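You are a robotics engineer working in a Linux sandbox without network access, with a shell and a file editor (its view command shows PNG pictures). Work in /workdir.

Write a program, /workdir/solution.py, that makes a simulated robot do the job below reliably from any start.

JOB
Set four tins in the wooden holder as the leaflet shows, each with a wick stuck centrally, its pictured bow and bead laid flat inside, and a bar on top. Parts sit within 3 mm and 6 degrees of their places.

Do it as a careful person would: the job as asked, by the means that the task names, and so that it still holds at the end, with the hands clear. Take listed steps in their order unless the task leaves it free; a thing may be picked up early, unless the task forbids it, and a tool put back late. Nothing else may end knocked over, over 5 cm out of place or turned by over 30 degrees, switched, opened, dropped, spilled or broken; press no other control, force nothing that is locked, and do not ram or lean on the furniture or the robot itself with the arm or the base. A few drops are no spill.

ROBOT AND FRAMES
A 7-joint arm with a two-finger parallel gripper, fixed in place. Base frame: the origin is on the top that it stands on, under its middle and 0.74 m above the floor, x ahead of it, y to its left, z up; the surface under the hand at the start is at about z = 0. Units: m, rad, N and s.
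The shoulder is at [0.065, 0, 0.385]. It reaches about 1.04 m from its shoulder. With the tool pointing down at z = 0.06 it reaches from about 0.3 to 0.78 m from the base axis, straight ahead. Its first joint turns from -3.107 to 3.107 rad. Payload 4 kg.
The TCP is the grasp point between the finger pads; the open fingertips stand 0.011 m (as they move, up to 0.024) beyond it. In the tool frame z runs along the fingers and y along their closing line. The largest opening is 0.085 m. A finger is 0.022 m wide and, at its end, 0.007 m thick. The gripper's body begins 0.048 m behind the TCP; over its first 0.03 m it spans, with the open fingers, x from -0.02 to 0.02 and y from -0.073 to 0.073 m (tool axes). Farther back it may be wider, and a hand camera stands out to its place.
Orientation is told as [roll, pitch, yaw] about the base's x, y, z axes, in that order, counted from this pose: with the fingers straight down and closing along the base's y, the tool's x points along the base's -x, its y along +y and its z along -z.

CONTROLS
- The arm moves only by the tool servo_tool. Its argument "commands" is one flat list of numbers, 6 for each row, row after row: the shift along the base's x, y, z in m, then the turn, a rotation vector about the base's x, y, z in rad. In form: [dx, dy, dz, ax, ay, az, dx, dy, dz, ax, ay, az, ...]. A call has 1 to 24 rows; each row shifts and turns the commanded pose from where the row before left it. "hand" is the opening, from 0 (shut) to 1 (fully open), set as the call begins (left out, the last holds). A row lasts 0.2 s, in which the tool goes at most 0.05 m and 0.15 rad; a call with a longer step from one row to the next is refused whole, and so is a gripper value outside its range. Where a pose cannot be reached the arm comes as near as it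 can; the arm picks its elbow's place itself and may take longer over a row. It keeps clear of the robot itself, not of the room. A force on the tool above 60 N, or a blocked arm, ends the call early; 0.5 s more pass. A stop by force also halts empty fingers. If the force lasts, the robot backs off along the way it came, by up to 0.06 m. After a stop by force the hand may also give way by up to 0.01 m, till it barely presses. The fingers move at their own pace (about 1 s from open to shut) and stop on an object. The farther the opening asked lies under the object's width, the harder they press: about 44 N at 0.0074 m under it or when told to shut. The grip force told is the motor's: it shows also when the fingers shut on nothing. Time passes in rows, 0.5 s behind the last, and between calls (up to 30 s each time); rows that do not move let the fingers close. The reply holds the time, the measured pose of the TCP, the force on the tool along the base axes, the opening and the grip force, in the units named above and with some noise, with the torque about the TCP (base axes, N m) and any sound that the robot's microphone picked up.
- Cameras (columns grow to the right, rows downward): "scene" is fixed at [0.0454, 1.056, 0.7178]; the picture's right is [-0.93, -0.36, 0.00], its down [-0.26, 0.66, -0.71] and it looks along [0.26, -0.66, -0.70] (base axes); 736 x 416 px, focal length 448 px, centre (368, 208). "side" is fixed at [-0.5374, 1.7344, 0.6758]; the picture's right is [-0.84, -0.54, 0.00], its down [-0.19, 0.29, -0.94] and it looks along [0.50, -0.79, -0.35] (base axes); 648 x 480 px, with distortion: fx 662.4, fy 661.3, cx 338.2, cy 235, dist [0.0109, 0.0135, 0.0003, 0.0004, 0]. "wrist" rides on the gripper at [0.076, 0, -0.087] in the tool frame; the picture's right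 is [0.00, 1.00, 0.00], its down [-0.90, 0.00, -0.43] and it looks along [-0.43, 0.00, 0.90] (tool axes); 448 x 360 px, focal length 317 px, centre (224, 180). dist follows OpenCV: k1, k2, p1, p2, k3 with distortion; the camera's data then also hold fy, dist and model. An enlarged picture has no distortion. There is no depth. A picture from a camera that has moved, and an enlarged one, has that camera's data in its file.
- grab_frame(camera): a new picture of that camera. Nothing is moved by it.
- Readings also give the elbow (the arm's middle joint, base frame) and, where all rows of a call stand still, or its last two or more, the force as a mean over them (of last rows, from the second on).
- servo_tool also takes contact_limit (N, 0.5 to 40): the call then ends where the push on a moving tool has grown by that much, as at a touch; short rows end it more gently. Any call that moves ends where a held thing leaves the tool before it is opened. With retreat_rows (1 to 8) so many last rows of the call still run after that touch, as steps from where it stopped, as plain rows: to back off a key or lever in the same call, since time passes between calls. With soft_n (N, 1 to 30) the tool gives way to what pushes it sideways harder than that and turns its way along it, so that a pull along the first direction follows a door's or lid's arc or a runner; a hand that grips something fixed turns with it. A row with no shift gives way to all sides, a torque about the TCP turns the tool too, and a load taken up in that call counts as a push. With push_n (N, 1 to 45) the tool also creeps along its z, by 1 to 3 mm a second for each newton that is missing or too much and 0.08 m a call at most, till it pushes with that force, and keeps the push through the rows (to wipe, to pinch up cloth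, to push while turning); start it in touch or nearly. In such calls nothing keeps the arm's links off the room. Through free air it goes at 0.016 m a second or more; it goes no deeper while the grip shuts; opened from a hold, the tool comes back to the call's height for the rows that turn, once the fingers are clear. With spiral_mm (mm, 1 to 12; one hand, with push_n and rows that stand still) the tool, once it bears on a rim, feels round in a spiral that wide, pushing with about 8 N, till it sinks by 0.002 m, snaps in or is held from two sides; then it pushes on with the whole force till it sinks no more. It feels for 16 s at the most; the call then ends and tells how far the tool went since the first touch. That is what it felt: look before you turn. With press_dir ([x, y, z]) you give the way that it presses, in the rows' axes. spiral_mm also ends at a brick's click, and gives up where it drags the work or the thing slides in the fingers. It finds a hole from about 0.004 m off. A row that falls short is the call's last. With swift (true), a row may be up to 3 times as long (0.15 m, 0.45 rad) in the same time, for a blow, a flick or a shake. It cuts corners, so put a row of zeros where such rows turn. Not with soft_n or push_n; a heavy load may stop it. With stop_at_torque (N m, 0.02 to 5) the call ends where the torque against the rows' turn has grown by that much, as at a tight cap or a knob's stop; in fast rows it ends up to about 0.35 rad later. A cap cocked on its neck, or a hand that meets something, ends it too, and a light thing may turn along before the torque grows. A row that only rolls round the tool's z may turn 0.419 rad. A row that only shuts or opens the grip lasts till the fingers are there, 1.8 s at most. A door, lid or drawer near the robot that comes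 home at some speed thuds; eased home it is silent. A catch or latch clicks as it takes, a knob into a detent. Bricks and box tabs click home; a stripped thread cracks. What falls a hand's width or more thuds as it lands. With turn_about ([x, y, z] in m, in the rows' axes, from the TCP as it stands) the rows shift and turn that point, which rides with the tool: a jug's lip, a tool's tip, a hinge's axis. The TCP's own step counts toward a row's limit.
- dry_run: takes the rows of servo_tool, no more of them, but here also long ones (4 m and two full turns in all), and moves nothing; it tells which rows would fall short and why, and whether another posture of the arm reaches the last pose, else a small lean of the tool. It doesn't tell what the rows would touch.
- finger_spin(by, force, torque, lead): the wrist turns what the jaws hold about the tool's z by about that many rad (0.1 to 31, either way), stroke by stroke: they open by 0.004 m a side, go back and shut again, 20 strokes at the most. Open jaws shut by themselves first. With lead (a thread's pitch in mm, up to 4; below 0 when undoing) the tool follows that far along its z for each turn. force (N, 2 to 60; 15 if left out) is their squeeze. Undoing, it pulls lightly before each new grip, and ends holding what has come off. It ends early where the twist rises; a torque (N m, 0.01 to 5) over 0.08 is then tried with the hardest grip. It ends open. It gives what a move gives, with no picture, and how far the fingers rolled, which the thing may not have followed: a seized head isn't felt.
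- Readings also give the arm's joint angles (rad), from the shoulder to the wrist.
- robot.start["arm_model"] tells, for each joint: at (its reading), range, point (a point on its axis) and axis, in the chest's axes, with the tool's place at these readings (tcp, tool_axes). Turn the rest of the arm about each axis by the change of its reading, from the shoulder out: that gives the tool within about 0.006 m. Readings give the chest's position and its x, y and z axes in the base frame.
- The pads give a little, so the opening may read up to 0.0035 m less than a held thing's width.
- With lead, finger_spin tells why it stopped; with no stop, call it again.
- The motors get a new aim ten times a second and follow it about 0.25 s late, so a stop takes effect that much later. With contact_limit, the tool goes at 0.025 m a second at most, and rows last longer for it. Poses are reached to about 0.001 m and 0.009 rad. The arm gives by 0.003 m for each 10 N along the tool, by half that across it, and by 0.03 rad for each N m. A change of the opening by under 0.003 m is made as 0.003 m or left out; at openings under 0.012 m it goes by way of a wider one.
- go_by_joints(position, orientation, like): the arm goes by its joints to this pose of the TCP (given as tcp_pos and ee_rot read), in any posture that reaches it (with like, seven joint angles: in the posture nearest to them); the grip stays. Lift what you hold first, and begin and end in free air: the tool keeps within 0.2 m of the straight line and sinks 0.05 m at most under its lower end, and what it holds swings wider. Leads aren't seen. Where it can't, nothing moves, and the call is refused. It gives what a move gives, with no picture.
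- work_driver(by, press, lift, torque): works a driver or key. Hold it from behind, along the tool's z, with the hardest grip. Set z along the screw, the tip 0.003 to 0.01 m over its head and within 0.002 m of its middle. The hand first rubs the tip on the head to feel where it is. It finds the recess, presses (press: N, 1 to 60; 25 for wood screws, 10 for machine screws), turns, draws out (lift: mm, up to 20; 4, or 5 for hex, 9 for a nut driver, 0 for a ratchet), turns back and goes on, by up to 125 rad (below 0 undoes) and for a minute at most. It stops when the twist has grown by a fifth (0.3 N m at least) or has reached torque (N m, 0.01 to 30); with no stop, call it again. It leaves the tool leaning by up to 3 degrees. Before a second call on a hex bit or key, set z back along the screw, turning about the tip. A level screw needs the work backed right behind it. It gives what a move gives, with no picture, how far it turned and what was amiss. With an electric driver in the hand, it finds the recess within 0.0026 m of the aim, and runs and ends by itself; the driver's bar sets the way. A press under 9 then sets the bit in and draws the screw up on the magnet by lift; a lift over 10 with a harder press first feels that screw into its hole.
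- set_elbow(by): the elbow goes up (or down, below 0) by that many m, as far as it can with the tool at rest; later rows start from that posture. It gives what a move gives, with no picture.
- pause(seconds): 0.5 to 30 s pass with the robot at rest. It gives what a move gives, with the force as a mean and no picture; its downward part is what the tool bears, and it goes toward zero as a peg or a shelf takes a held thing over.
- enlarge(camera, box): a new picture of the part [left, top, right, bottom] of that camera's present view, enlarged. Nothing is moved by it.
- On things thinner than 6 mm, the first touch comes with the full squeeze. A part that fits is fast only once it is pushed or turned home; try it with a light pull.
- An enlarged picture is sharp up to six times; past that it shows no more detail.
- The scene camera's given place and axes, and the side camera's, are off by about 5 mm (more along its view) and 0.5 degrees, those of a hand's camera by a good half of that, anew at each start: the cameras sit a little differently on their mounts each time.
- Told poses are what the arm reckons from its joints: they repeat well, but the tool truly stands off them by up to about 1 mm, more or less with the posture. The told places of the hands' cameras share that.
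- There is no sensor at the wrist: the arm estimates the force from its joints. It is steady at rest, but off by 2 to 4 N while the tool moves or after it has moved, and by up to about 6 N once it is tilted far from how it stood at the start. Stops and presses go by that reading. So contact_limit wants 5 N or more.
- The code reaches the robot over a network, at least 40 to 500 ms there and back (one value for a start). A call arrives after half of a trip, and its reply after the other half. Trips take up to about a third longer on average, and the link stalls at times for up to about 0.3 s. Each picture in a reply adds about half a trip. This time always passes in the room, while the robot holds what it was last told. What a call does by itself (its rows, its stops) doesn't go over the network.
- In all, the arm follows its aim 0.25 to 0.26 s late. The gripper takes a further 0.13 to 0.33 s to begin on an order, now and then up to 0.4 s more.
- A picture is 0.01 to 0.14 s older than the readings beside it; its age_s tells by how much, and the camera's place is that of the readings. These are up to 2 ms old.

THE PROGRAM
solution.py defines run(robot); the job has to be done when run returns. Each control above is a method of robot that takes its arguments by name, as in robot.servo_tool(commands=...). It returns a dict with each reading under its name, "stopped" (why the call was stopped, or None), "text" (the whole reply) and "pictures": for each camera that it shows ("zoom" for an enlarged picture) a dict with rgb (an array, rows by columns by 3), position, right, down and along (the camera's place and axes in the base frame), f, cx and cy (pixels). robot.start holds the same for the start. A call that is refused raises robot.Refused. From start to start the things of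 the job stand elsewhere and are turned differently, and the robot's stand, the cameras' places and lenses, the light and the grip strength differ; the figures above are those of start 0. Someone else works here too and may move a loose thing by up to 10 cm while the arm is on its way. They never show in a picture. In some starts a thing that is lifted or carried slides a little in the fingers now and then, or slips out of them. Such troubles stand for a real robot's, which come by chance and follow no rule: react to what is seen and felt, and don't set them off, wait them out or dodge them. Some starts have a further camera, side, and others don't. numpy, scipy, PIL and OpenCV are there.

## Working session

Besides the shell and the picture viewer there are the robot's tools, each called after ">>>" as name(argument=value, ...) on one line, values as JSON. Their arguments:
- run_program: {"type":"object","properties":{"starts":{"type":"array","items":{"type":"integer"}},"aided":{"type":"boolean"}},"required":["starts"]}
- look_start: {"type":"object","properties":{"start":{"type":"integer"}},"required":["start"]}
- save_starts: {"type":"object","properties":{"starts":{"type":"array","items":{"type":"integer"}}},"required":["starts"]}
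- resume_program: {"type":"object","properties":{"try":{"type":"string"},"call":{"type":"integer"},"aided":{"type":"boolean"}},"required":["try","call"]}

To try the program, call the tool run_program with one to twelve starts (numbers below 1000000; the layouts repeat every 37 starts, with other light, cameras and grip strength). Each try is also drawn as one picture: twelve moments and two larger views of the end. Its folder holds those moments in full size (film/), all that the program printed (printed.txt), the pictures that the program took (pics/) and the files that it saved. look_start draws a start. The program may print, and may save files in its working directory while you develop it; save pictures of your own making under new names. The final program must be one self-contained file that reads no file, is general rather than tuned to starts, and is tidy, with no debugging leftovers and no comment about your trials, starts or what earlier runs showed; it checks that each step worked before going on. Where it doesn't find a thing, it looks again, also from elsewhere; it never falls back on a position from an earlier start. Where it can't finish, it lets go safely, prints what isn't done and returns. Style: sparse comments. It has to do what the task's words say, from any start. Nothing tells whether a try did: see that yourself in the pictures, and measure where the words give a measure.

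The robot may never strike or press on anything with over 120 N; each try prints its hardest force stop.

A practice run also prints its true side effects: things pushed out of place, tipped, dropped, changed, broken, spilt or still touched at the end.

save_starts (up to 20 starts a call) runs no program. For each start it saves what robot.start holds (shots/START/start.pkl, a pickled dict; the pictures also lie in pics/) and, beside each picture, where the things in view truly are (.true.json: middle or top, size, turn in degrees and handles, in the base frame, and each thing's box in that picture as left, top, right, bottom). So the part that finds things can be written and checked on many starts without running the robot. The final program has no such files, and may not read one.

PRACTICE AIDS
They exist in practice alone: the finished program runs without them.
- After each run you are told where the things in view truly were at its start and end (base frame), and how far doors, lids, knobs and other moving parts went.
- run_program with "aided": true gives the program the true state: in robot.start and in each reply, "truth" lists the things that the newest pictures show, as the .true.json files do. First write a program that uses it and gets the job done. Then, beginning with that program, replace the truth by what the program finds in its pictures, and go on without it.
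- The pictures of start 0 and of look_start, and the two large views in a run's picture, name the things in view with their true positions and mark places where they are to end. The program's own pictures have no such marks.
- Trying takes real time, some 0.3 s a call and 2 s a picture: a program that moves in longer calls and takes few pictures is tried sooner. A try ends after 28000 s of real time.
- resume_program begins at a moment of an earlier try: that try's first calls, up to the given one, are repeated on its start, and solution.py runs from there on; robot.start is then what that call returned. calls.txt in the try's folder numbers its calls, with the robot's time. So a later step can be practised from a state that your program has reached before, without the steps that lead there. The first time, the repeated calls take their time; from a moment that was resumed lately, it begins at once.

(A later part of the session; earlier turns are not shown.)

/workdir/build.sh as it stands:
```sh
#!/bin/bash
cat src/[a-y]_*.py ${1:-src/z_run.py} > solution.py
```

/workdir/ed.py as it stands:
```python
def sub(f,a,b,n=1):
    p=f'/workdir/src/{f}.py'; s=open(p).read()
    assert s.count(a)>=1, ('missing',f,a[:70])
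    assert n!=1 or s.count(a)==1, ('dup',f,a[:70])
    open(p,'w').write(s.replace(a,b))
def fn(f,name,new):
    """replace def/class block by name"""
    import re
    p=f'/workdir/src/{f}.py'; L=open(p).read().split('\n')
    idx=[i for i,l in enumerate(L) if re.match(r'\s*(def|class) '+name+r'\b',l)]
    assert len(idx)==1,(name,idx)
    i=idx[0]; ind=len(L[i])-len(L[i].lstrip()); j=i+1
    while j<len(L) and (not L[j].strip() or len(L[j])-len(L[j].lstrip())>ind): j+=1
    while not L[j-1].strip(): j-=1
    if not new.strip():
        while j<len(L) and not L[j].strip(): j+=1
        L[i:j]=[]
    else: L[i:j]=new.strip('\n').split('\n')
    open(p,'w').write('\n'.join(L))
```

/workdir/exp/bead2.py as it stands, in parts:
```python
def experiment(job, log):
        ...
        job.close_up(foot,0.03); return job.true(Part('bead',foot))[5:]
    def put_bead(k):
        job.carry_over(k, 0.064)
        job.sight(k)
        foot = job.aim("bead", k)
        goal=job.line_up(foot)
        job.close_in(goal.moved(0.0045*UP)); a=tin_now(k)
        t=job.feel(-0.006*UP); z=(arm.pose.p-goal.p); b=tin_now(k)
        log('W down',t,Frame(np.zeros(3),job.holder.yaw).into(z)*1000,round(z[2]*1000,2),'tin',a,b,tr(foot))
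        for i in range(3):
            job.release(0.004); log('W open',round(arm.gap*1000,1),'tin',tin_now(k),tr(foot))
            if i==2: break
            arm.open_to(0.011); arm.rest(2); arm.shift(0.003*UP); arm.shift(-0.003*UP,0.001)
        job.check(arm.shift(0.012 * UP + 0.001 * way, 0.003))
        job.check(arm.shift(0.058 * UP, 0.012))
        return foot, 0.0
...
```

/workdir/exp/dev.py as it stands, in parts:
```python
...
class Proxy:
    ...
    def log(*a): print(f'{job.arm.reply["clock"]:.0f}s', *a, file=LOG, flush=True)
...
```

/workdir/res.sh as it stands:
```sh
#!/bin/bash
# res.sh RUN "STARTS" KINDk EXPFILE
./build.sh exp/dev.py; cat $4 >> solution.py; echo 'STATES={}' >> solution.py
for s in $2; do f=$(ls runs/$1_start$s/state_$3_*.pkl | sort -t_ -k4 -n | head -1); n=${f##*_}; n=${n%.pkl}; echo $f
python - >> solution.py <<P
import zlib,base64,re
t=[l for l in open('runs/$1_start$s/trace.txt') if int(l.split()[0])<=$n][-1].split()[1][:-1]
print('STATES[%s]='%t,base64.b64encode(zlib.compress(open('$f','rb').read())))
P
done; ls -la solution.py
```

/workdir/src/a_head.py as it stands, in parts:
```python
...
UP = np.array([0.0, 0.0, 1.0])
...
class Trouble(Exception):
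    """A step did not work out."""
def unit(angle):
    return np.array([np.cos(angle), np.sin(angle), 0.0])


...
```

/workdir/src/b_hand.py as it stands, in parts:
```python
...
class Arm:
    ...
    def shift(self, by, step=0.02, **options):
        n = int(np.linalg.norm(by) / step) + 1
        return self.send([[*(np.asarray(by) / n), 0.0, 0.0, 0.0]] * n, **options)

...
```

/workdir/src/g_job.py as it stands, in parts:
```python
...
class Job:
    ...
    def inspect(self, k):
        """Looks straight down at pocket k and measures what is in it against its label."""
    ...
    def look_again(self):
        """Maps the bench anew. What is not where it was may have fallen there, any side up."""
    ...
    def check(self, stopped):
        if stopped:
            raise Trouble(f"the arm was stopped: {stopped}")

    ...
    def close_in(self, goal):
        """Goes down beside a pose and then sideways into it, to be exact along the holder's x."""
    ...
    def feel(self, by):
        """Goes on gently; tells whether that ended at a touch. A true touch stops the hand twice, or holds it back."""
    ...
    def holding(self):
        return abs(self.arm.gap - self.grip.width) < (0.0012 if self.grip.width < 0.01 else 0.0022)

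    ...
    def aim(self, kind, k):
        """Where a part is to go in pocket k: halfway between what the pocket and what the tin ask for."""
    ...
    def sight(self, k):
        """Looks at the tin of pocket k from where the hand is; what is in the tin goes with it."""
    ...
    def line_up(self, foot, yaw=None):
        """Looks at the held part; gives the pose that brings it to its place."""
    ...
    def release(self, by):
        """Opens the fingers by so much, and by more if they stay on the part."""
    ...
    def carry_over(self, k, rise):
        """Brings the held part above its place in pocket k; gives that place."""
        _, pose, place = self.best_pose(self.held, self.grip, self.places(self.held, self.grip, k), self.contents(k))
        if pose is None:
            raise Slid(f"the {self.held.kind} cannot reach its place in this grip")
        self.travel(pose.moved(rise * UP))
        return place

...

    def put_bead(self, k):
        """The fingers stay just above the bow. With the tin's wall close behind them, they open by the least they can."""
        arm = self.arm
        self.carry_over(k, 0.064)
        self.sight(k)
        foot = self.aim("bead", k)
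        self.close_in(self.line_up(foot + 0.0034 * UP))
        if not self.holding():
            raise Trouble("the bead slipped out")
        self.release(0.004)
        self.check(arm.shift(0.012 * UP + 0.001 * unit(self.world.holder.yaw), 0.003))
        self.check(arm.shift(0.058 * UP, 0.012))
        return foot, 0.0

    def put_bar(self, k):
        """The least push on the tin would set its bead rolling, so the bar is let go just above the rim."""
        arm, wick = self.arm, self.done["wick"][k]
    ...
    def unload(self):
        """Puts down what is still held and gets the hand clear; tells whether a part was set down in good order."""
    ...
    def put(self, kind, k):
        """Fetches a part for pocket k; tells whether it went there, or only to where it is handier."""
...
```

```bash
cd /workdir && cat src/d_find.py
```

```text
# ---------------------------------------------------------------- finding the parts

@dataclass(eq=False)
class Part:
    kind: str
    foot: np.ndarray  # the middle of its underside
    yaw: float = 0.0  # along a bar; from a bow's tails to its knot
    axis: np.ndarray = field(default_factory=UP.copy)  # from a wick's tab to its tip
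    tone: np.ndarray = None
    score: float = 0.0
    placed: bool = False
    flat: bool = True  # whether a bow, a bead or a bar is known to be right side up

    @property
    def frame(self):
        return Frame(self.foot, self.yaw)

    @property
    def middle(self):
        return self.foot + self.axis * {"tin": TIN_H, "wick": WICK_H, "bar": BAR_H, "bow": BOW_H, "bead": 2 * BEAD_MID}[self.kind] / 2

    @property
    def lying(self):
        return self.axis[2] < 0.7

    @property
    def leaning(self):
        return self.axis[2] < np.cos(0.06)


class Palette:
    """The tones of the bench, the wood, the labels' paper and their inks, in this light."""

    def __init__(self, views, holder):
        grid = Grid(holder, 0.28, 0.001)
        tones, count = mosaic(views, grid, HOLDER_TOP, lambda view: view.tone)

        def middle(mask):
            return np.median(tones[mask & (count > 0)], axis=0)

        self.bench = middle(abs(grid.local).max(-1) > 0.11)
        self.wood = middle(holder_pattern(grid.local) > 0)
        inks = [[ndimage.binary_erosion(mask) for mask in label_ink(grid.local - label)] for label in LABELS]
        self.inks = {"bead": [middle(disc) for disc, _ in inks], "bow": [middle(symbol) for _, symbol in inks]}
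        paper = tones[np.any([np.all(abs(grid.local - label) < LABEL_HALF, -1) for label in LABELS], 0)]
        self.paper = np.median(paper[paper[:, 0] > np.percentile(paper[:, 0], 70)], axis=0)

    @staticmethod
    def off(view, tone):
        return np.hypot(view.tone[..., 1] - tone[1], view.tone[..., 2] - tone[2])

    def bare(self, view):
        return ramp(self.off(view, self.bench), 0.1, 0.06)

    def wooden(self, view):
        return ramp(self.off(view, self.wood), 0.24, 0.14)

    def grey(self, view):
        return ramp(self.off(view, self.paper), 0.2, 0.15) * (1 - self.bare(view))

    def creamy(self, view):
        return ramp(self.off(view, self.paper + [0, -0.01, -0.1]), 0.3, 0.15)

    def gaudy(self, view):
        plain = np.minimum.reduce([self.off(view, tone) for tone in (self.bench, self.wood, self.paper)])
        dark = np.median(view.tone[::4, ::4, 0]) - view.tone[..., 0]
        return np.maximum(ramp(plain, 0.17, 0.3), ramp(dark, 0.5, 0.8))


def mean_under(image, mask):
    kernel = np.float32(mask)
    return cv2.filter2D(image, -1, kernel / kernel.sum(), borderType=cv2.BORDER_REPLICATE)


def summits(scores, least, spacing):
    """(row, column) of the local maxima above `least`, the best first."""
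    rows, cols = np.nonzero((scores > least) & (scores == ndimage.maximum_filter(scores, 5)))
    found = []
    for k in np.argsort(-scores[rows, cols])[:3000]:
        if all(np.hypot(rows[k] - r, cols[k] - c) > spacing for r, c in found):
            found.append((rows[k], cols[k]))
    return found


def best_turn(step, half, yaws, score):
    """For each cell the best of score(local) over the yaws, and that yaw."""
    patch = Grid(Frame(np.zeros(3)), half, step).points(0)
    best, angle = None, 0.0
    for yaw in yaws:
        scores = score(Frame(np.zeros(3), yaw).into(patch))
        best = scores if best is None else np.maximum(best, scores)
        angle = np.where(scores >= best, yaw, angle)
    return best, angle


def inside(local, half):
    return np.all(abs(local) <= half, -1)


def spot_tins(views, area, palette):
    grid = Grid(*area, 0.002)
    grey, count = mosaic(views, grid, 0.022, palette.grey)
    grey[count == 0] = 1
    radius = np.linalg.norm(Grid(grid.frame, 0.04, grid.step).local, axis=-1)
    scores = mean_under(grey, radius < 0.025) - mean_under(grey, (radius > 0.032) & (radius < 0.038))
    return [Part("tin", grid.place(col, row), score=scores[row, col]) for row, col in summits(scores, 0.5, 20)]


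def spot_bars(views, area, palette, holder):
    grid = Grid(*area, 0.0015)
    wood, _ = mosaic(views, grid, 0.009, palette.wooden)
    local = holder.into(grid.points(0))
    wood[np.all((local > HOLDER_LOW - 0.001) & (local < HOLDER_HIGH + 0.001), -1)] = 0
    scores, yaws = best_turn(grid.step, 0.047, np.radians(np.arange(0, 180, 5)), lambda local: (
        mean_under(wood, inside(local, BAR_HALF))
        - mean_under(wood, inside(local, BAR_HALF + 0.007) & ~inside(local, BAR_HALF + 0.002))))
    return [Part("bar", grid.place(col, row), grid.frame.yaw + yaws[row, col], flat=False)
            for row, col in summits(scores, 0.58, 12)]


def spot_trinkets(views, area, palette, holder):
    """Bows and beads, told apart by their shape."""
    grid = Grid(*area, 0.0008)
    gaudy, _ = mosaic(views, grid, 0.009, palette.gaudy)
    tones, _ = mosaic(views, grid, 0.009, lambda view: view.tone)
    blobs, _ = ndimage.label(cv2.morphologyEx(np.uint8(gaudy > 0.5), cv2.MORPH_OPEN, np.ones((3, 3))))
    found = []
    for k, box in enumerate(ndimage.find_objects(blobs), 1):
        mask = ndimage.binary_fill_holes(blobs[box] == k)
        if not 110e-6 < mask.sum() * grid.step ** 2 < 340e-6:
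            continue
        cells = np.argwhere(mask)[:, ::-1] + [box[1].start, box[0].start]
        sizes, ways = np.linalg.eigh(np.cov(cells.T * grid.step))
        short, long = np.sqrt(sizes)
        foot = grid.place(*cells.mean(0))
        if any(inside(holder.into(foot) - label, LABEL_HALF) for label in LABELS) or short < 0.0023 or long > 0.008:
            continue
        tone = np.median(tones[box][ndimage.binary_erosion(mask)], axis=0)
        found.append(Part("bow" if long > 1.3 * short else "bead", foot, grid.frame.yaw + heading(ways[:, 0]), tone=tone))
    return found


def ridge(middle, left, right):
    """How much the middle stands out from both its sides, from 0 to 1."""
    weights = np.float32([1, 4, 4])
    strength = np.maximum(((middle - left) * (middle - right)) @ weights, 0)
    return strength / (strength + 0.06 ** 2)


def spot_standing_wicks(views, area, palette):
    """An upright line runs toward the point below the camera in every picture."""
    grid = Grid(*area, 0.001)
    total, count = 0.0, 0.0
    for view in views:
        pixels = np.float32(np.indices(view.free.shape)[::-1]).transpose(1, 2, 0)
        away = pixels - view.project(at_height(view.position, 0.0))
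        side = away[..., ::-1] * [1, -1] / (np.linalg.norm(away, axis=-1, keepdims=True) + 1e-6)
        side = np.float32(side * 0.0025 * view.scale(view.ray_to(view.centre, 0.03)))
        sides = (cv2.remap(view.tone, np.float32(pixels + s * side), None, cv2.INTER_LINEAR,
                           borderMode=cv2.BORDER_REPLICATE) for s in (1, -1))
        lines = cv2.dilate(ridge(view.tone, *sides) * palette.creamy(view), np.ones((3, 3)))
        heights = np.linspace(0.017, 0.052, 6)
        seen = (view.warp(grid, heights[0], view.free) > 0.99) & (view.warp(grid, heights[-1], view.free) > 0.99)
        total = total + seen * np.mean([view.warp(grid, z, lines) for z in heights], axis=0) ** 2
        count = count + seen
    scores = np.float32(total / (count + 0.5))
    return [Part("wick", grid.place(col, row), score=scores[row, col]) for row, col in summits(scores, 0.2, 5)]


def spot_lying_wicks(views, area, palette):
    """Thin, level lines of about a wick's length; either end may be the tab."""
    found = []
    for view in views:
        grid = Grid(Frame(view.ray_to(view.centre, 0.0)), 0.16, 0.0008)
        tone = view.warp(grid, 0.006, view.tone)
        gate = ndimage.binary_erosion(view.warp(grid, 0.006, view.free) > 0.99, iterations=5)
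        gate = gate * view.warp(grid, 0.006, palette.creamy(view))
        patch = Grid(grid.frame, 0.04, grid.step).points(0)
        best, angle = np.zeros(grid.shape, np.float32), np.zeros(grid.shape)
        for yaw in np.radians(np.arange(0, 180, 6)):
            side = unit(yaw + np.pi / 2)[:2] * 0.0024 / grid.step
            lines = ridge(tone, *(cv2.warpAffine(tone, np.c_[np.eye(2), s * side], grid.shape) for s in (1, -1))) * gate
            along, across = np.moveaxis(Frame(grid.frame.origin, yaw).into(patch), -1, 0)
            scores = (mean_under(lines, (abs(across) < 0.0005) & (abs(along) < 0.021))
                      - 1.5 * mean_under(lines, (abs(across) < 0.0005) & (abs(abs(along) - 0.036) < 0.004)))
            angle = np.where(scores > best, yaw, angle)
            best = np.maximum(best, scores)
        for row, col in summits(best, 0.4, 15):
            middle, axis = grid.place(col, row, 0.006), unit(angle[row, col])
            if abs(area[0].into(middle)).max() < area[1]:
                found.append(Part("wick", middle - axis * WICK_H / 2, axis=axis, score=best[row, col]))
    return found


def square_to(axis):
    """Two unit vectors at right angles to an axis."""
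    first = np.cross(axis, UP if abs(axis[2]) < 0.7 else unit(0))
    return np.array([first, np.cross(axis, first)]) / np.linalg.norm(first)


def circle(axis, radius, n):
    return ring(radius, 0, n)[:, :2] @ square_to(axis)


def tab_ring(foot, axis, n):
    return foot + 0.0008 * axis + circle(axis, TAB_R, n)


def loop(points):
    """A closed curve as points and tangents."""
    return points, np.roll(points, -1, 0) - np.roll(points, 1, 0)


LINE, EDGE, HUE = None, (1, 6, 6), (0.05, 6, 6)


def trace(view, points, tangents, mark, reach):
    """Looks across an outline for a thin LINE, an EDGE or a change of HUE; gives pixels, normals and weights."""
    pixels = view.project(points)
    along = view.project(points + 1e-4 * tangents / np.linalg.norm(tangents, axis=1, keepdims=True)) - pixels
    scale, step = view.scale(points.mean(0)), 0.0002
    length = np.linalg.norm(along, axis=1)
    normals = along[:, ::-1] * [1, -1] / (length[:, None] + 1e-9)
    pad, n = 13, int(round(reach / step))
    offsets = np.arange(-n - pad, n + pad + 1) * step
    probes = np.float32(np.clip(pixels[:, None] + normals[:, None] * (offsets * scale)[:, None], -9, 9e3))
    tone = cv2.remap(view.tone, probes, None, cv2.INTER_LINEAR)
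    usable = cv2.remap(view.free, probes, None, cv2.INTER_LINEAR).min(1) > 0.99
    if mark is LINE:
        middle, side = ndimage.uniform_filter1d(tone, 9, axis=1), ndimage.uniform_filter1d(tone, 3, axis=1)
        strength = ((middle - np.roll(side, 11, 1)) * (middle - np.roll(side, -11, 1))) @ [1, 4, 4]
        usable &= length > 0.17e-4 * scale
    else:
        width = max(2, int(round(1 / scale / step)))
        strength = ((np.roll(tone, width, 1) - np.roll(tone, -width, 1)) ** 2 * mark).sum(-1)
    strength, offsets = np.sqrt(np.maximum(strength, 0))[:, pad - 1:1 - pad], offsets[pad - 1:1 - pad]
    tops = (strength[:, 1:-1] >= strength[:, :-2]) & (strength[:, 1:-1] >= strength[:, 2:])
    k = 1 + np.argmax(tops * strength[:, 1:-1] * (1 - 0.6 * (offsets[1:-1] / reach) ** 2), axis=1)
    rows = np.arange(len(k))
    a, top, b = (strength[rows, k + d] for d in (-1, 0, 1))
    found = offsets[k] + step * np.clip(0.5 * (b - a) / np.maximum(2 * top - a - b, 1e-9), -1, 1)
    weights = tops[rows, k - 1] * ramp(top, 0.04, 0.14)
    return pixels + normals * (found * scale)[:, None], normals / scale, np.where(usable, weights, np.nan)


def fit_outline(views, model, start, spread, reaches):
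    """Fits model(x, view), a list of (points, tangents, mark), to the pictures.

    Gives x and, for each item of the list, the share of it that the pictures bear out.
    """
    x = start = np.array(start, float)
    if not views:
        return x, [0.0, 0.0]
    for reach in reaches:
        traces = [[trace(view, *curve, reach) for curve in model(x, view)] for view in views]
        weights = np.nan_to_num(np.concatenate([t[2] for row in traces for t in row]))

        def misses(y):
            return np.concatenate([((view.project(curve[0]) - t[0]) * t[1]).sum(1)
                                   for view, row in zip(views, traces) for curve, t in zip(model(y, view), row)])

        miss = misses(x)
        slopes = np.column_stack([(misses(x + 0.01 * d) - miss) * 100 for d in np.diag(spread)])
        step = np.zeros(len(x))
        for _ in range(8):
            trust = weights / (1 + ((miss + slopes @ step) / max(0.0003, reach / 3)) ** 2) ** 2 / 0.0008 ** 2
            step = -np.linalg.solve((slopes.T * trust) @ slopes + np.eye(len(x)),
                                    (slopes.T * trust) @ miss + (x - start) / spread)
        x = x + step * spread
    shares = []
    for curves in zip(*[[trace(view, *curve, 0.0008)[2] for curve in model(x, view)] for view in views]):
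        weights = np.concatenate(curves)
        shares.append(np.nansum(weights) / max(np.isfinite(weights).sum(), 0.4 * len(curves[0])))
    return x, shares


def showing(views, point):
    """The views that show a place, the steepest first."""
    views = [view for view in views if view.sees(point + ring(0.006, 0, 4)).all()]
    return sorted(views, key=lambda view: apart(view.position, point))


def tipped(axis, by):
    """The axis tipped by two small angles."""
    axis = axis + np.asarray(by) @ square_to(axis)
    return axis / np.linalg.norm(axis)


def stem_line(foot, axis, spots):
    return foot + np.outer(spots, axis), np.tile(axis, (len(spots), 1)), LINE


def fit_wick(views, wick, reaches=(0.003, 0.0015, 0.001), lift=0.003, sway=0.03, held=False):
    """The wick as the pictures show it, scored by its tab and, unless the fingers hide that, its stem."""
    def model(x, view):
        axis = tipped(wick.axis, x[3:])
        tab = (*loop(tab_ring(x[:3], axis, 32)), EDGE)
        return [tab] if held else [tab, stem_line(x[:3], axis, np.linspace(0.01, WICK_H - 0.003, 16))]

    x, shares = fit_outline(views, model, [*wick.foot, 0, 0], np.array([0.005, 0.005, lift, sway, sway]), reaches)
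    axis = tipped(wick.axis, x[3:])
    return replace(wick, foot=x[:3], axis=axis, yaw=heading(axis) if wick.lying else wick.yaw, score=np.prod(shares))


def fit_tip(view, wick):
    """An upright wick by its tip, from above: parts beside it may hide its tab."""
    tip, along = loop(ring(STEM_R, WICK_H - 0.0004, 16))
    fits = [fit_outline([view], lambda x, view: [(at_height(x, wick.foot[2]) + tip, along, HUE)], wick.foot[:2] + by[:2],
                        np.array([0.002, 0.002]), (0.0012, 0.0008, 0.0005)) for by in [np.zeros(3), *ring(0.0015, 0, 6)]]
    x, shares = max(fits, key=lambda fit: fit[1][0] - 30 * apart(fit[0], wick.foot))
    return replace(wick, foot=at_height(x, wick.foot[2]), score=ramp(shares[0], 0.4, 1))


def fit_lying_wick(views, wick):
    """Fits the stem, then looks along its line for the tab and the tip."""
    x, shares = fit_outline(views, lambda x, view: [stem_line(x[:3], tipped(wick.axis, x[3:]), np.linspace(-0.016, 0.016, 14))],
                            [*wick.middle, 0, 0], np.array([0.005, 0.005, 0.003, 0.1, 0.1]), (0.004, 0.002, 0.001))
    middle, axis = x[:3], tipped(wick.axis, x[3:])
    if shares[0] < 0.6 or not 0 < middle[2] < 0.025:
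        return replace(wick, score=0.0)
    spots = np.arange(-55, 56) * 0.001
    across = np.cross(axis, UP)

    def borne_out(points, tangents, mark):
        points = (middle + points + spots[:, None, None] * axis).reshape(-1, 3)
        weights = np.array([trace(view, points, np.tile(tangents, (len(spots), 1)), mark, 0.0008)[2] for view in views])
        weights = weights.reshape(len(views), len(spots), -1)
        return np.nansum(weights, (0, 2)) / np.maximum(np.isfinite(weights).sum((0, 2)), 1)

    stem = borne_out(np.zeros((1, 3)), axis[None], LINE)
    tab = borne_out(*loop(tab_ring(np.zeros(3), axis, 16)), EDGE)
    beside = borne_out(np.outer([-0.013, -0.011, 0.011, 0.013], across), np.tile(across, (4, 1)), EDGE)
    options = []
    for way in (1, -1):
        for k in range(11, 44):
            line_from_tab, at = stem[::way][k:], k if way > 0 else -1 - k
            score = (line_from_tab[10:51].mean() * tab[at] * (1 - 0.6 * beside[at])
                     * (1 - 0.8 * line_from_tab[57:65].mean()) * (1 - 0.8 * stem[::way][k - 11:k - 4].mean()))
            options.append((score, spots[at], way))
    score, spot, way = max(options)
    found = fit_wick(views, replace(wick, foot=middle + spot * axis, axis=way * axis), (0.0015, 0.001), 0.002, 0.05)
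    return replace(found, score=score)


def fit_rim(views, tin, reaches=(0.005, 0.0025, 0.001)):
    rim, along = loop(ring(TIN_R, TIN_H - 0.0005, 60))
    x, shares = fit_outline(views, lambda x, view: [(at_height(x, tin.foot[2]) + rim, along, HUE)],
                            tin.foot[:2], np.array([0.01, 0.01]), reaches)
    return replace(tin, foot=at_height(x, tin.foot[2]), score=shares[0])


def fit_tin(views, tin):
    """Finds a tin by its rim. The rim's gleam pulls that fit aside, so the edge of the floor refines it."""
    tin = fit_rim(views, tin)
    edge, along = loop(ring(FLOOR_R, TIN_FLOOR, 72))

    def shown(view):
        eye = view.position - tin.foot - edge
        return np.linalg.norm((edge + eye * (TIN_H - TIN_FLOOR) / eye[:, 2:])[:, :2], axis=1) < TIN_R - 0.0028

    x, _ = fit_outline([view for view in views if view.scale(tin.foot) > 2500 and shown(view).sum() > 20],
                       lambda x, view: [(at_height(x, tin.foot[2]) + edge[shown(view)], along[shown(view)], EDGE)],
                       tin.foot[:2], np.array([0.0012, 0.0012]), (0.0016, 0.0012, 0.0008))
    return replace(tin, foot=at_height(x, tin.foot[2]))


def fit_bar(views, bar):
    """Fits the edges of a bar's top and its hole."""
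    def model(x, view):
        frame, top = Frame(x, x[2]), bar.foot[2] + BAR_H - 0.0008
        sides = frame.out(list(itertools.product(np.linspace(-0.034, 0.034, 16), (-BAR_HALF[1], BAR_HALF[1]))), top)
        ends = frame.out(list(itertools.product((-BAR_HALF[0], BAR_HALF[0]), (-0.004, 0, 0.004))), top)
        return [(sides, np.tile(unit(x[2]), (len(sides), 1)), EDGE), (*loop(frame.out([0, 0], top) + ring(0.0032, 0, 20)), EDGE),
                (ends, np.tile(unit(x[2] + np.pi / 2), (len(ends), 1)), EDGE)]

    x, shares = fit_outline(views, model, [*bar.foot[:2], bar.yaw], np.array([0.01, 0.01, 0.2]), (0.0035, 0.002, 0.001))
    return replace(bar, foot=at_height(x, bar.foot[2]), yaw=x[2], score=min(shares[:2]))


def bar_edges():
    """Points on a bar's edges, from its middle, each with its tangent, its two faces and whether it marks the face."""
    (a, b), c, x, y, z = BAR_HALF, BAR_H / 2, *np.eye(3)
    rows = []
    for s, t in itertools.product((1, -1), repeat=2):
        for spot in np.linspace(0.003, 0.035, 8):
            under = c if spot > 0.031 else c - 0.003
            rows += [((s * spot, t * b, c - 0.0005), x, t * y, z, 0), ((s * spot, t * b, -under), x, t * y, -z, spot > 0.031)]
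        rows += [((s * a, side, t * c), y, s * x, t * z, 0) for side in (-0.003, 0.003)]
        rows += [((s * a, t * b, height), z, s * x, t * y, 0) for height in (-0.003, 0.002)]
        rows += [((s * 0.0315, t * side, -c), y, -z, -z, 1) for side in (0.0015, 0.004)]
    for radius, height, face in ((0.0032, c, z), (0.0055, 0.003 - c, -z)):
        rows += [(point, tangent, face, face, 1) for point, tangent in zip(*loop(ring(radius, height, 16)))]
    return [np.array(column) for column in zip(*rows)]


def fit_loose_bar(views, bar):
    """Fits a bar that may lie on any side, and may lean on something."""
    points, tangents, *faces, marks = bar_edges()
    fits = []
    for quarter, aside in itertools.product(range(4), (0, 0.0035, -0.0035)):
        def spin(x):
            return Rotation.from_euler("xyz", [quarter * np.pi / 2, x[4], x[3]]).as_matrix().T

        def model(x, view):
            sight = normal(view.position - bar.middle) @ spin(start).T
            shown = np.maximum(faces[0] @ sight, faces[1] @ sight) > 0.5
            return [(x[:3] + points[k] @ spin(x), tangents[k] @ spin(x), EDGE) for k in (shown & (marks == 0), shown & (marks == 1))]

        start = [*(bar.middle + aside * unit(bar.yaw + np.pi / 2)), bar.yaw, np.arcsin(bar.axis @ unit(bar.yaw))]
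        x, shares = fit_outline(views, model, start, np.array([0.01, 0.01, 0.003, 0.2, 0.1]), (0.004, 0.0025, 0.0015, 0.001))
        fits.append((shares[0] * (1 + shares[1]) / 2, quarter, x, spin(x)[0]))
    score, quarter, x, along = max(fits, key=lambda fit: fit[0])
    axis = normal(UP - along[2] * along)
    bar = replace(bar, foot=x[:3] - axis * BAR_H / 2, yaw=x[3], axis=axis, score=np.sqrt(score))
    return replace(bar, flat=quarter == 0 and not bar.leaning)


# Ellipsoids: middle (x, y, z), half-lengths, and turn about z. A bow's x runs from its tails to its knot.
BOW_LOBES = np.array([[0.0012, 0, 0.004, 0.0029, 0.0024, 0.004, 0]] + [
    [x, side * y, z, a, b, c, side * twist] for side in (1, -1) for x, y, z, a, b, c, twist in (
        (0.0, 0.0064, 0.0037, 0.003, 0.0049, 0.0036, 0.23),
        (0.003, 0.0061, 0.0037, 0.0031, 0.0052, 0.0036, -0.42),
        (-0.0036, 0.0037, 0.0024, 0.0016, 0.0038, 0.0018, 0.85))])
BEAD_LOBES = np.array([[0, 0, BEAD_MID, BEAD_R - 0.0002, BEAD_R - 0.0002, BEAD_R - 0.0003, 0]])


def cover(lobes, place, eye, rays):
    """How far each ray lies inside the shape, from 0 to 1."""
    frame, depth = Frame(place, place[3]), -np.ones(len(rays))
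    for lobe in lobes:
        squash = turn(-UP * (frame.yaw + lobe[6])) / lobe[3:6, None]
        start, ways = squash @ (eye - frame.out(lobe[:2], place[2] + lobe[2])), rays @ squash.T
        miss = np.sqrt(np.maximum(start @ start - (ways @ start) ** 2 / (ways ** 2).sum(1), 0))
        depth = np.maximum(depth, (1 - miss) * lobe[3:6].mean())
    return 0.5 + 0.5 * np.tanh(depth / 0.0004)


def contour(lobes, part, view, hidden):
    """Points and tangents, from the part's foot, of its outline as a view shows it."""
    place, points, tangents = np.append(part.foot, part.yaw), [], []
    for k, lobe in enumerate(lobes):
        stretch, middle = turn(UP * (part.yaw + lobe[6])) * lobe[3:6], part.frame.out(lobe[:2], part.foot[2] + lobe[2])
        eye = np.linalg.solve(stretch, view.position - middle)
        rim, along = loop(middle + circle(eye / np.linalg.norm(eye), 1.0, 24 if len(lobes) > 1 else 60) @ stretch.T)
        shown = cover(np.delete(lobes, k, 0), place, view.position, rim - view.position) < 0.1
        shown &= view.sample(rim, hidden) < 0.01
        points.append(rim[shown] - part.foot)
        tangents.append(along[shown])
    return np.vstack(points), np.vstack(tangents)


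def coloured_like(part, tone, seen, palette):
    """How well each tone matches a bow's or a bead's, from 0 to 1; a black one stands out only by being dark."""
    vivid = np.linalg.norm((part.tone - palette.paper)[1:])
    alike = ramp(np.linalg.norm((tone - part.tone)[..., 1:], axis=-1) / max(vivid, 0.5), 0.55, 0.35)
    if vivid < 0.3:
        darkest, usual = np.percentile(tone[seen][:, 0], [3, 70])
        alike = alike * ramp((tone[..., 0] - darkest) / max(usual - darkest, 0.5), 0.55, 0.35) * (darkest < usual - 0.5)
    return np.maximum(alike, ndimage.binary_fill_holes(alike > 0.5) & (alike <= 0.5))


def spot_near(view, place, radius, part, palette):
    """A bow or a bead, moved to the largest patch of its colour round a place."""
    grid = Grid(Frame(place), radius + 0.002, 0.0005)
    points = grid.points(part.middle[2])
    within = (np.linalg.norm(grid.local, axis=-1) < radius) & view.sees(points)
    if not within.any():
        return part
    alike = coloured_like(part, view.sample(points, view.tone), within, palette) * within
    blobs, count = ndimage.label(ndimage.binary_opening(alike > 0.5, np.ones((5, 5))))
    if not count:
        return part
    cells = np.argwhere(blobs == 1 + np.bincount(blobs.ravel())[1:].argmax())[:, ::-1]
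    yaw = heading(np.linalg.eigh(np.cov(cells.T))[1][:, 0])
    return replace(part, foot=grid.place(*cells.mean(0), part.foot[2]), yaw=yaw)


class Silhouette:
    """Where pictures show the colour of a bow or a bead; wicks may stand before it."""

    def __init__(self, views, part, palette, wicks):
        self.z, self.sights, self.hidden, alike = part.foot[2], [], {}, [[]]
        points = Grid(Frame(part.foot), 0.018, 0.0005).points(part.middle[2])
        for view in views:
            self.hidden[view] = hidden = np.zeros(view.free.shape, bool)
            for wick in wicks:
                if apart(wick.foot, view.position) < apart(part.foot, view.position) or wick.lying:
                    hidden |= view.outline(np.vstack([wick.foot + s * wick.axis + ring(0.002, 0, 8) for s in (0.004, WICK_H)]))
            seen = view.sees(points) & (view.sample(points, hidden) < 0.01)
            if seen.sum() >= 300:
                self.sights.append((view.position, (points - view.position)[seen]))
                alike.append(coloured_like(part, view.sample(points, view.tone), seen, palette)[seen])
        self.coloured = np.concatenate(alike)

    def shape(self, lobes, x):
        return np.concatenate([cover(lobes, np.array([x[0], x[1], self.z, x[2]]), *sight) for sight in self.sights])

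    def fit(self, lobes, starts):
        return min((least_squares(lambda x: self.shape(lobes, x) - self.coloured, start, x_scale=[0.001, 0.001, 0.1], max_nfev=25)
                    for start in starts), key=lambda fit: fit.cost)


def lies_face_up(views, bow, palette, wicks):
    """On its back a bow holds its tails higher."""
    silhouette, raised = Silhouette(views, bow, palette, wicks), BOW_LOBES.copy()
    raised[[3, 6], 2] += 0.003
    up, down = (silhouette.fit(lobes, [[*bow.foot[:2], bow.yaw]]).cost for lobes in (BOW_LOBES, raised))
    return down > 1.05 * up


def fit_trinket(views, part, palette, wicks=()):
    """Fits a bow or a bead, by its colour and, in close-ups, its outline."""
    lobes, silhouette = BOW_LOBES if part.kind == "bow" else BEAD_LOBES, Silhouette(views, part, palette, wicks)
    coloured, hidden, shape = silhouette.coloured, silhouette.hidden, partial(silhouette.shape, lobes)
    if not coloured.any():
        return replace(part, score=0.0)

    def by_outline(start):
        curves = {view: contour(lobes, replace(part, foot=at_height(start, part.foot[2]), yaw=start[2]), view, hidden[view])
                  for view in views}

        def model(x, view):
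            spin = turn((x[2] - start[2]) * UP).T
            return [(at_height(x, part.foot[2]) + curves[view][0] @ spin, curves[view][1] @ spin, EDGE)]

        x, shares = fit_outline([view for view in views if len(curves[view][0]) > 8], model, start,
                                np.array([0.003, 0.003, 0.15 if part.kind == "bow" else 1e-4]), (0.0015, 0.001, 0.0007))
        return shares[0] * (shape(x) @ coloured) / max(shape(x).sum(), 1), x

    starts = [np.array([*part.foot[:2], part.yaw + a]) for a in ((0, np.pi) if part.kind == "bow" else (0,))]
    x = silhouette.fit(lobes, starts).x
    if views[0].scale(part.foot) > 4000:
        score, x = max(by_outline(starts[0]), by_outline(x), key=lambda fit: fit[0])
    else:
        score = np.minimum(shape(x), coloured).sum() / np.maximum(shape(x), coloured).sum()
    return replace(part, foot=at_height(x, part.foot[2]), yaw=wrap(x[2]) if part.kind == "bow" else part.yaw, score=score)


def sees_through(view, bead):
    """Whether the grey floor shows through a bead's hole; a gleam is grey as well, but brighter."""
    grid = Grid(Frame(bead.foot), 0.005, 0.00025)
    rgb, radius = view.sample(grid.points(bead.middle[2])) + 10, np.linalg.norm(grid.local, axis=-1)
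    body, middle = np.median(rgb[radius > 0.002], axis=0), rgb[radius < 0.0008]
    strong, weak = body.argmax(), body.argmin()
    dull = np.log(middle[:, strong] / middle[:, weak]) < 0.35 * np.log(body[strong] / body[weak])
    return (dull & (middle[:, strong] < 1.6 * body[strong])).sum() >= 3



def fit_bore(sights):
    """The direction of a bead's hole, from (view, middle) pairs; straight down if it stands on its head.

    The hole's wall shows through the glass as two straight edges, less so from the underside, whose mouth is sharp.
    """
    tilts = lattice((-1.6, -1.6, 0), (1.6, 1.6, 0), 0.04)
    spins = Rotation.from_rotvec(tilts[np.linalg.norm(tilts, axis=1) < np.pi / 2]).as_matrix()
    axes, wall, mouth = spins[:, None, :, 2], 0.0, 0.0
    rim, round_rim = (curve @ spins.transpose(0, 2, 1) for curve in loop(ring(BORE_R + 0.0001, BEAD_MID - 0.0002, 20)))
    for view, middle in sights:
        scale, sight = view.scale(middle), normal(middle - view.position)
        tone = cv2.GaussianBlur(view.tone, (0, 0), 0.00012 * scale)
        slopes = (np.gradient(tone, axis=1) + 1j * np.gradient(tone, axis=0)) * 0.001 * scale
        grain = (slopes ** 2).sum(-1) / ((abs(slopes) ** 2).sum(-1) + 0.05 ** 2)

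        def edginess(points, tangents):
            along = tangents @ view.axes[:2].T @ [1, 1j]
            seen = view.sample(middle + points, np.dstack([grain.real, grain.imag])) @ [1, 1j]
            return -(seen * (along ** 2 / (abs(along) + 1e-9)).conj()).real.mean(1)

        for side in (BORE_R, -BORE_R):
            wall = wall + edginess(side * normal(np.cross(axes, sight)) + np.linspace(-0.0052, 0.0052, 27)[:, None] * axes, axes)
        mouth = mouth + edginess(rim, normal(round_rim)) * (axes[:, 0] @ sight < -0.5)
    k = np.argmax(wall + mouth + 0.2 * (axes[:, 0, 2] > 0.998))
    return -UP if axes[k, 0, 2] > 0.98 and wall[k] < 0.3 * mouth[k] else axes[k, 0]
```

```bash
cd /workdir && cp -r src src_bak_078 && python - <<'E'
from ed import *
fn('g_job','put_bead','''
    def put_bead(self, k):
        """The fingers straddle the wick and end just short of the bow. Close to the tin's wall, they open by the least they can."""
        arm = self.arm
        self.carry_over(k, 0.064)
        self.sight(k)
        foot = self.aim("bead", k)
        self.close_in(self.line_up(foot + 0.0045 * UP))
        self.feel(-0.006 * UP)
        if not self.holding():
            raise Trouble("the bead slipped out")
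        self.release(0.004)
        self.check(arm.shift(0.012 * UP + 0.0003 * unit(self.world.holder.yaw), 0.003))
        self.check(arm.shift(0.058 * UP, 0.012))
        return foot, 0.0
''')
E
cat > exp/bead3.py <<'E'
def experiment(job, log):
    for k in range(4):
        job.inspect(k)
        for _ in range(7):
            try:
                if job.put('bead',k): break
            except Trouble as t:
                log('W trouble',t)
                if not job.unload(): job.look_again()
        job.inspect(k)
E
./res.sh 077 "13 16 17" bead0 exp/bead3.py; SKIP='glide|STOP|took' ./cl 077 14 480 760 170
```

```text
runs/077_start13/state_bead0_998.pkl
runs/077_start16/state_bead0_907.pkl
runs/077_start17/state_bead0_796.pkl
-rw-r--r-- 1 agent agent 1611374 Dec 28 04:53 solution.py
487s look #54 tin [-46.6 -42.53 6. ] yaw -0.0 sc 1.00 d [-0.29 0.23] 0.0 TRUE [-47.74 -43.94 19. ] yaw -152 tilt 0
487s look #55 wick [-47.43 -43.23 42.81] yaw 45.0 ax [-0. 0.02 1. ] sc 0.96 d [1.35 0.11] 0.0 TRUE [-47.74 -44.94 70. ] yaw -64 tilt 0
499s feel [-0. -0. -9.] True z 64.0 F [-0.3 -1. 0. ]
499s look #56 tin [-46.8 -42.37 6. ] yaw -0.0 sc 0.98 d [-0.19 0.16] 0.0 TRUE [-47.74 -43.94 19. ] yaw -152 tilt 0
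499s look #57 wick [-48.24 -42.37 8. ] yaw 45.0 ax [-0. 0.02 1. ] sc 0.85 d [ 0.92 -0.03] 0.0 TRUE [-48.74 -43.94 35. ] yaw -65 tilt 0
507s lifts True
516s I #60 3 | tin [-0.37 0.26] m0.15 t0 | wick [-1.86 -0.05] m0.62 t0
516s PLAN 0 bow [ 44.15 -144. 4. ] yaw 4.6 sc 0.83 cost 0.0 twist -0.95 w 0.032
522s look #61 bow [ 43.87 -143.73 4. ] yaw 4.5 sc 0.92 d [-0.28 0.27] -0.1 TRUE [ 43.18 -144.01 8. ] yaw 4 tilt 0
525s feel [ -0.19 -0.23 -13.76] False z 30.0 F [ 0.5 -0.9 -1. ]
533s look #62 tin [-45.82 43.02 6. ] yaw -0.0 sc 1.00 d [-0.08 -0.19] 0.0 TRUE [-46.67 42.06 19. ] yaw 134 tilt 0
533s look #63 bow [-34.89 42.89 72.08] yaw 0.5 sc 0.85 d [-0.26 -0.81] 0.4 TRUE [-35.67 42.05 76. ] yaw -0 tilt 0
537s feel [ 0.28 0.3 -17.78] False z 43.4 F [-0.1 -0.7 0. ]
557s I #65 0 | tin [0.62 0.73] m0.32 t0 | wick [-1.47 -0.06] m0.74 t0 | bow [15.72 4.81] -176.8 m29.46 t135
557s W withdraw 0 ('bead',)
565s look #66 tin [-45.66 44.25 6. ] yaw -0.0 sc 0.98 d [-0.27 0.52] 0.0 TRUE [-46.67 43.06 19. ] yaw 134 tilt 0
568s look #67 tin [-45.11 43.92 6. ] yaw -0.0 sc 0.97 d [0.27 0.18] 0.0 TRUE [-45.67 42.06 19. ] yaw 135 tilt 0
580s look #68 tin [-46.51 43.57 6. ] yaw -0.0 sc 0.97 d [-1.13 -0.16] 0.0 TRUE [-47.67 42.06 19. ] yaw 135 tilt 0
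583s W centred 0
587s I #70 0 | tin [-0.27 0.29] m0.13 t0 | wick [-2.34 -0.5 ] m0.80 t0 | bow [15.04 4.41] -175.7 m29.28 t133
601s feel [-0. -0. -8.] True z 47.0 F [-0.1 -1.1 2.8]
615s I #72 0 | tin [ 0.23 -0.52] m0.19 t0 | wick [-1.75 -1.5 ] m0.77 t0 | bow [14.82 5.03] -148.5 m24.74 t136
628s feel [-0. -0. -8.] True z 46.6 F [-1. -0.6 1.3]
644s I #74 0 | tin [ 0.39 -0.44] m0.20 t0 | wick [-1.51 -2.03] m0.84 t0 | bow [13.11 2.63] -138.5 m23.09 t127
657s feel [-0. -0. -8.] True z 46.5 F [-1.7 -0.8 1.4]
675s I #76 0 | tin [ 0.13 -0.46] m0.16 t0 | wick [-1.34 -2.29] m0.88 t0 | bow [12.76 2.88] -124.4 m20.73 t127
689s feel [-0. -0. -8.] True z 45.2 F [-0.2 0.8 1.1]
!! bow 1: the bow is not in its place
706s W withdraw 0 ('bow', 'bead', 'bar')
```

>>> resume_program(try="077_start17", call=1011, aided=true)

```text
start 17: the program ran to its end; ended at 1790 s after 7 calls; force stops 0; side effects: none; picture: runs/079_start17/film.png
truly, at the start (base frame, m): unwicked tin middle [0.559, 0.328, 0.013], turned 7.0 degrees; tabbed wick middle [0.322, 0.1, 0.027], turned 30.0 degrees; puffy black bow middle [0.423, -0.003, 0.008], turned -125.0 degrees; large yellow bead middle [0.361, -0.006, 0.011], turned -135.0 degrees; wick bar middle [0.729, 0.336, 0.006], turned 148.0 degrees; unwicked tin middle [0.793, 0.197, 0.013], turned -52.0 degrees; tabbed wick middle [0.468, 0.011, 0.027], turned 127.0 degrees; puffy red bow middle [0.364, 0.056, 0.008], turned -150.0 degrees; large green bead middle [0.42, -0.065, 0.011], turned -135.0 degrees; wick bar middle [0.655, 0.155, 0.006], turned 120.0 degrees; unwicked tin middle [0.594, 0.46, 0.013], turned 36.0 degrees; tabbed wick middle [0.301, -0.072, 0.033], turned -180.0 degrees; puffy blue bow middle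 [0.453, -0.033, 0.008], turned -135.0 degrees; large pink bead middle [0.331, 0.024, 0.011], turned -135.0 degrees; wick bar middle [0.739, 0.148, 0.006], turned -24.0 degrees; unwicked tin middle [0.675, 0.251, 0.013], turned -89.0 degrees
truly, at the end (base frame, m): unwicked tin middle [0.518, 0.179, 0.019], turned -9.0 degrees; tabbed wick middle [0.521, 0.054, 0.035], turned 65.0 degrees; puffy black bow middle [0.591, 0.105, 0.013], turned -135.0 degrees; large yellow bead middle [0.361, -0.006, 0.011], turned -135.0 degrees; wick bar middle [0.729, 0.336, 0.006], turned 148.0 degrees; unwicked tin middle [0.458, 0.118, 0.019], turned -52.0 degrees; tabbed wick middle [0.582, 0.116, 0.035], turned 167.0 degrees; puffy red bow middle [0.531, 0.044, 0.013], turned -134.0 degrees; large green bead middle [0.42, -0.065, 0.011], turned -135.0 degrees; wick bar middle [0.655, 0.155, 0.006], turned 120.0 degrees; unwicked tin middle [0.523, 0.053, 0.019], turned -39.0 degrees; tabbed wick middle [0.456, 0.119, 0.035], turned -131.0 degrees; puffy blue bow middle [0.526, 0.17, 0.013], turned -134.0 degrees; large pink bead middle [0.435, 0.259, 0.007], turned -120.0 degrees; wick bar middle [0.739, 0.148, 0.006], turned -24.0 degrees; unwicked tin middle [0.583, 0.114, 0.019], turned -91.0 degrees
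Stopping: a label is not where it was
Not done: bow 1, bead 1, bead 2, bead 3, bead 4, bar 1, bar 2, bar 3, bar 4
real 3
```

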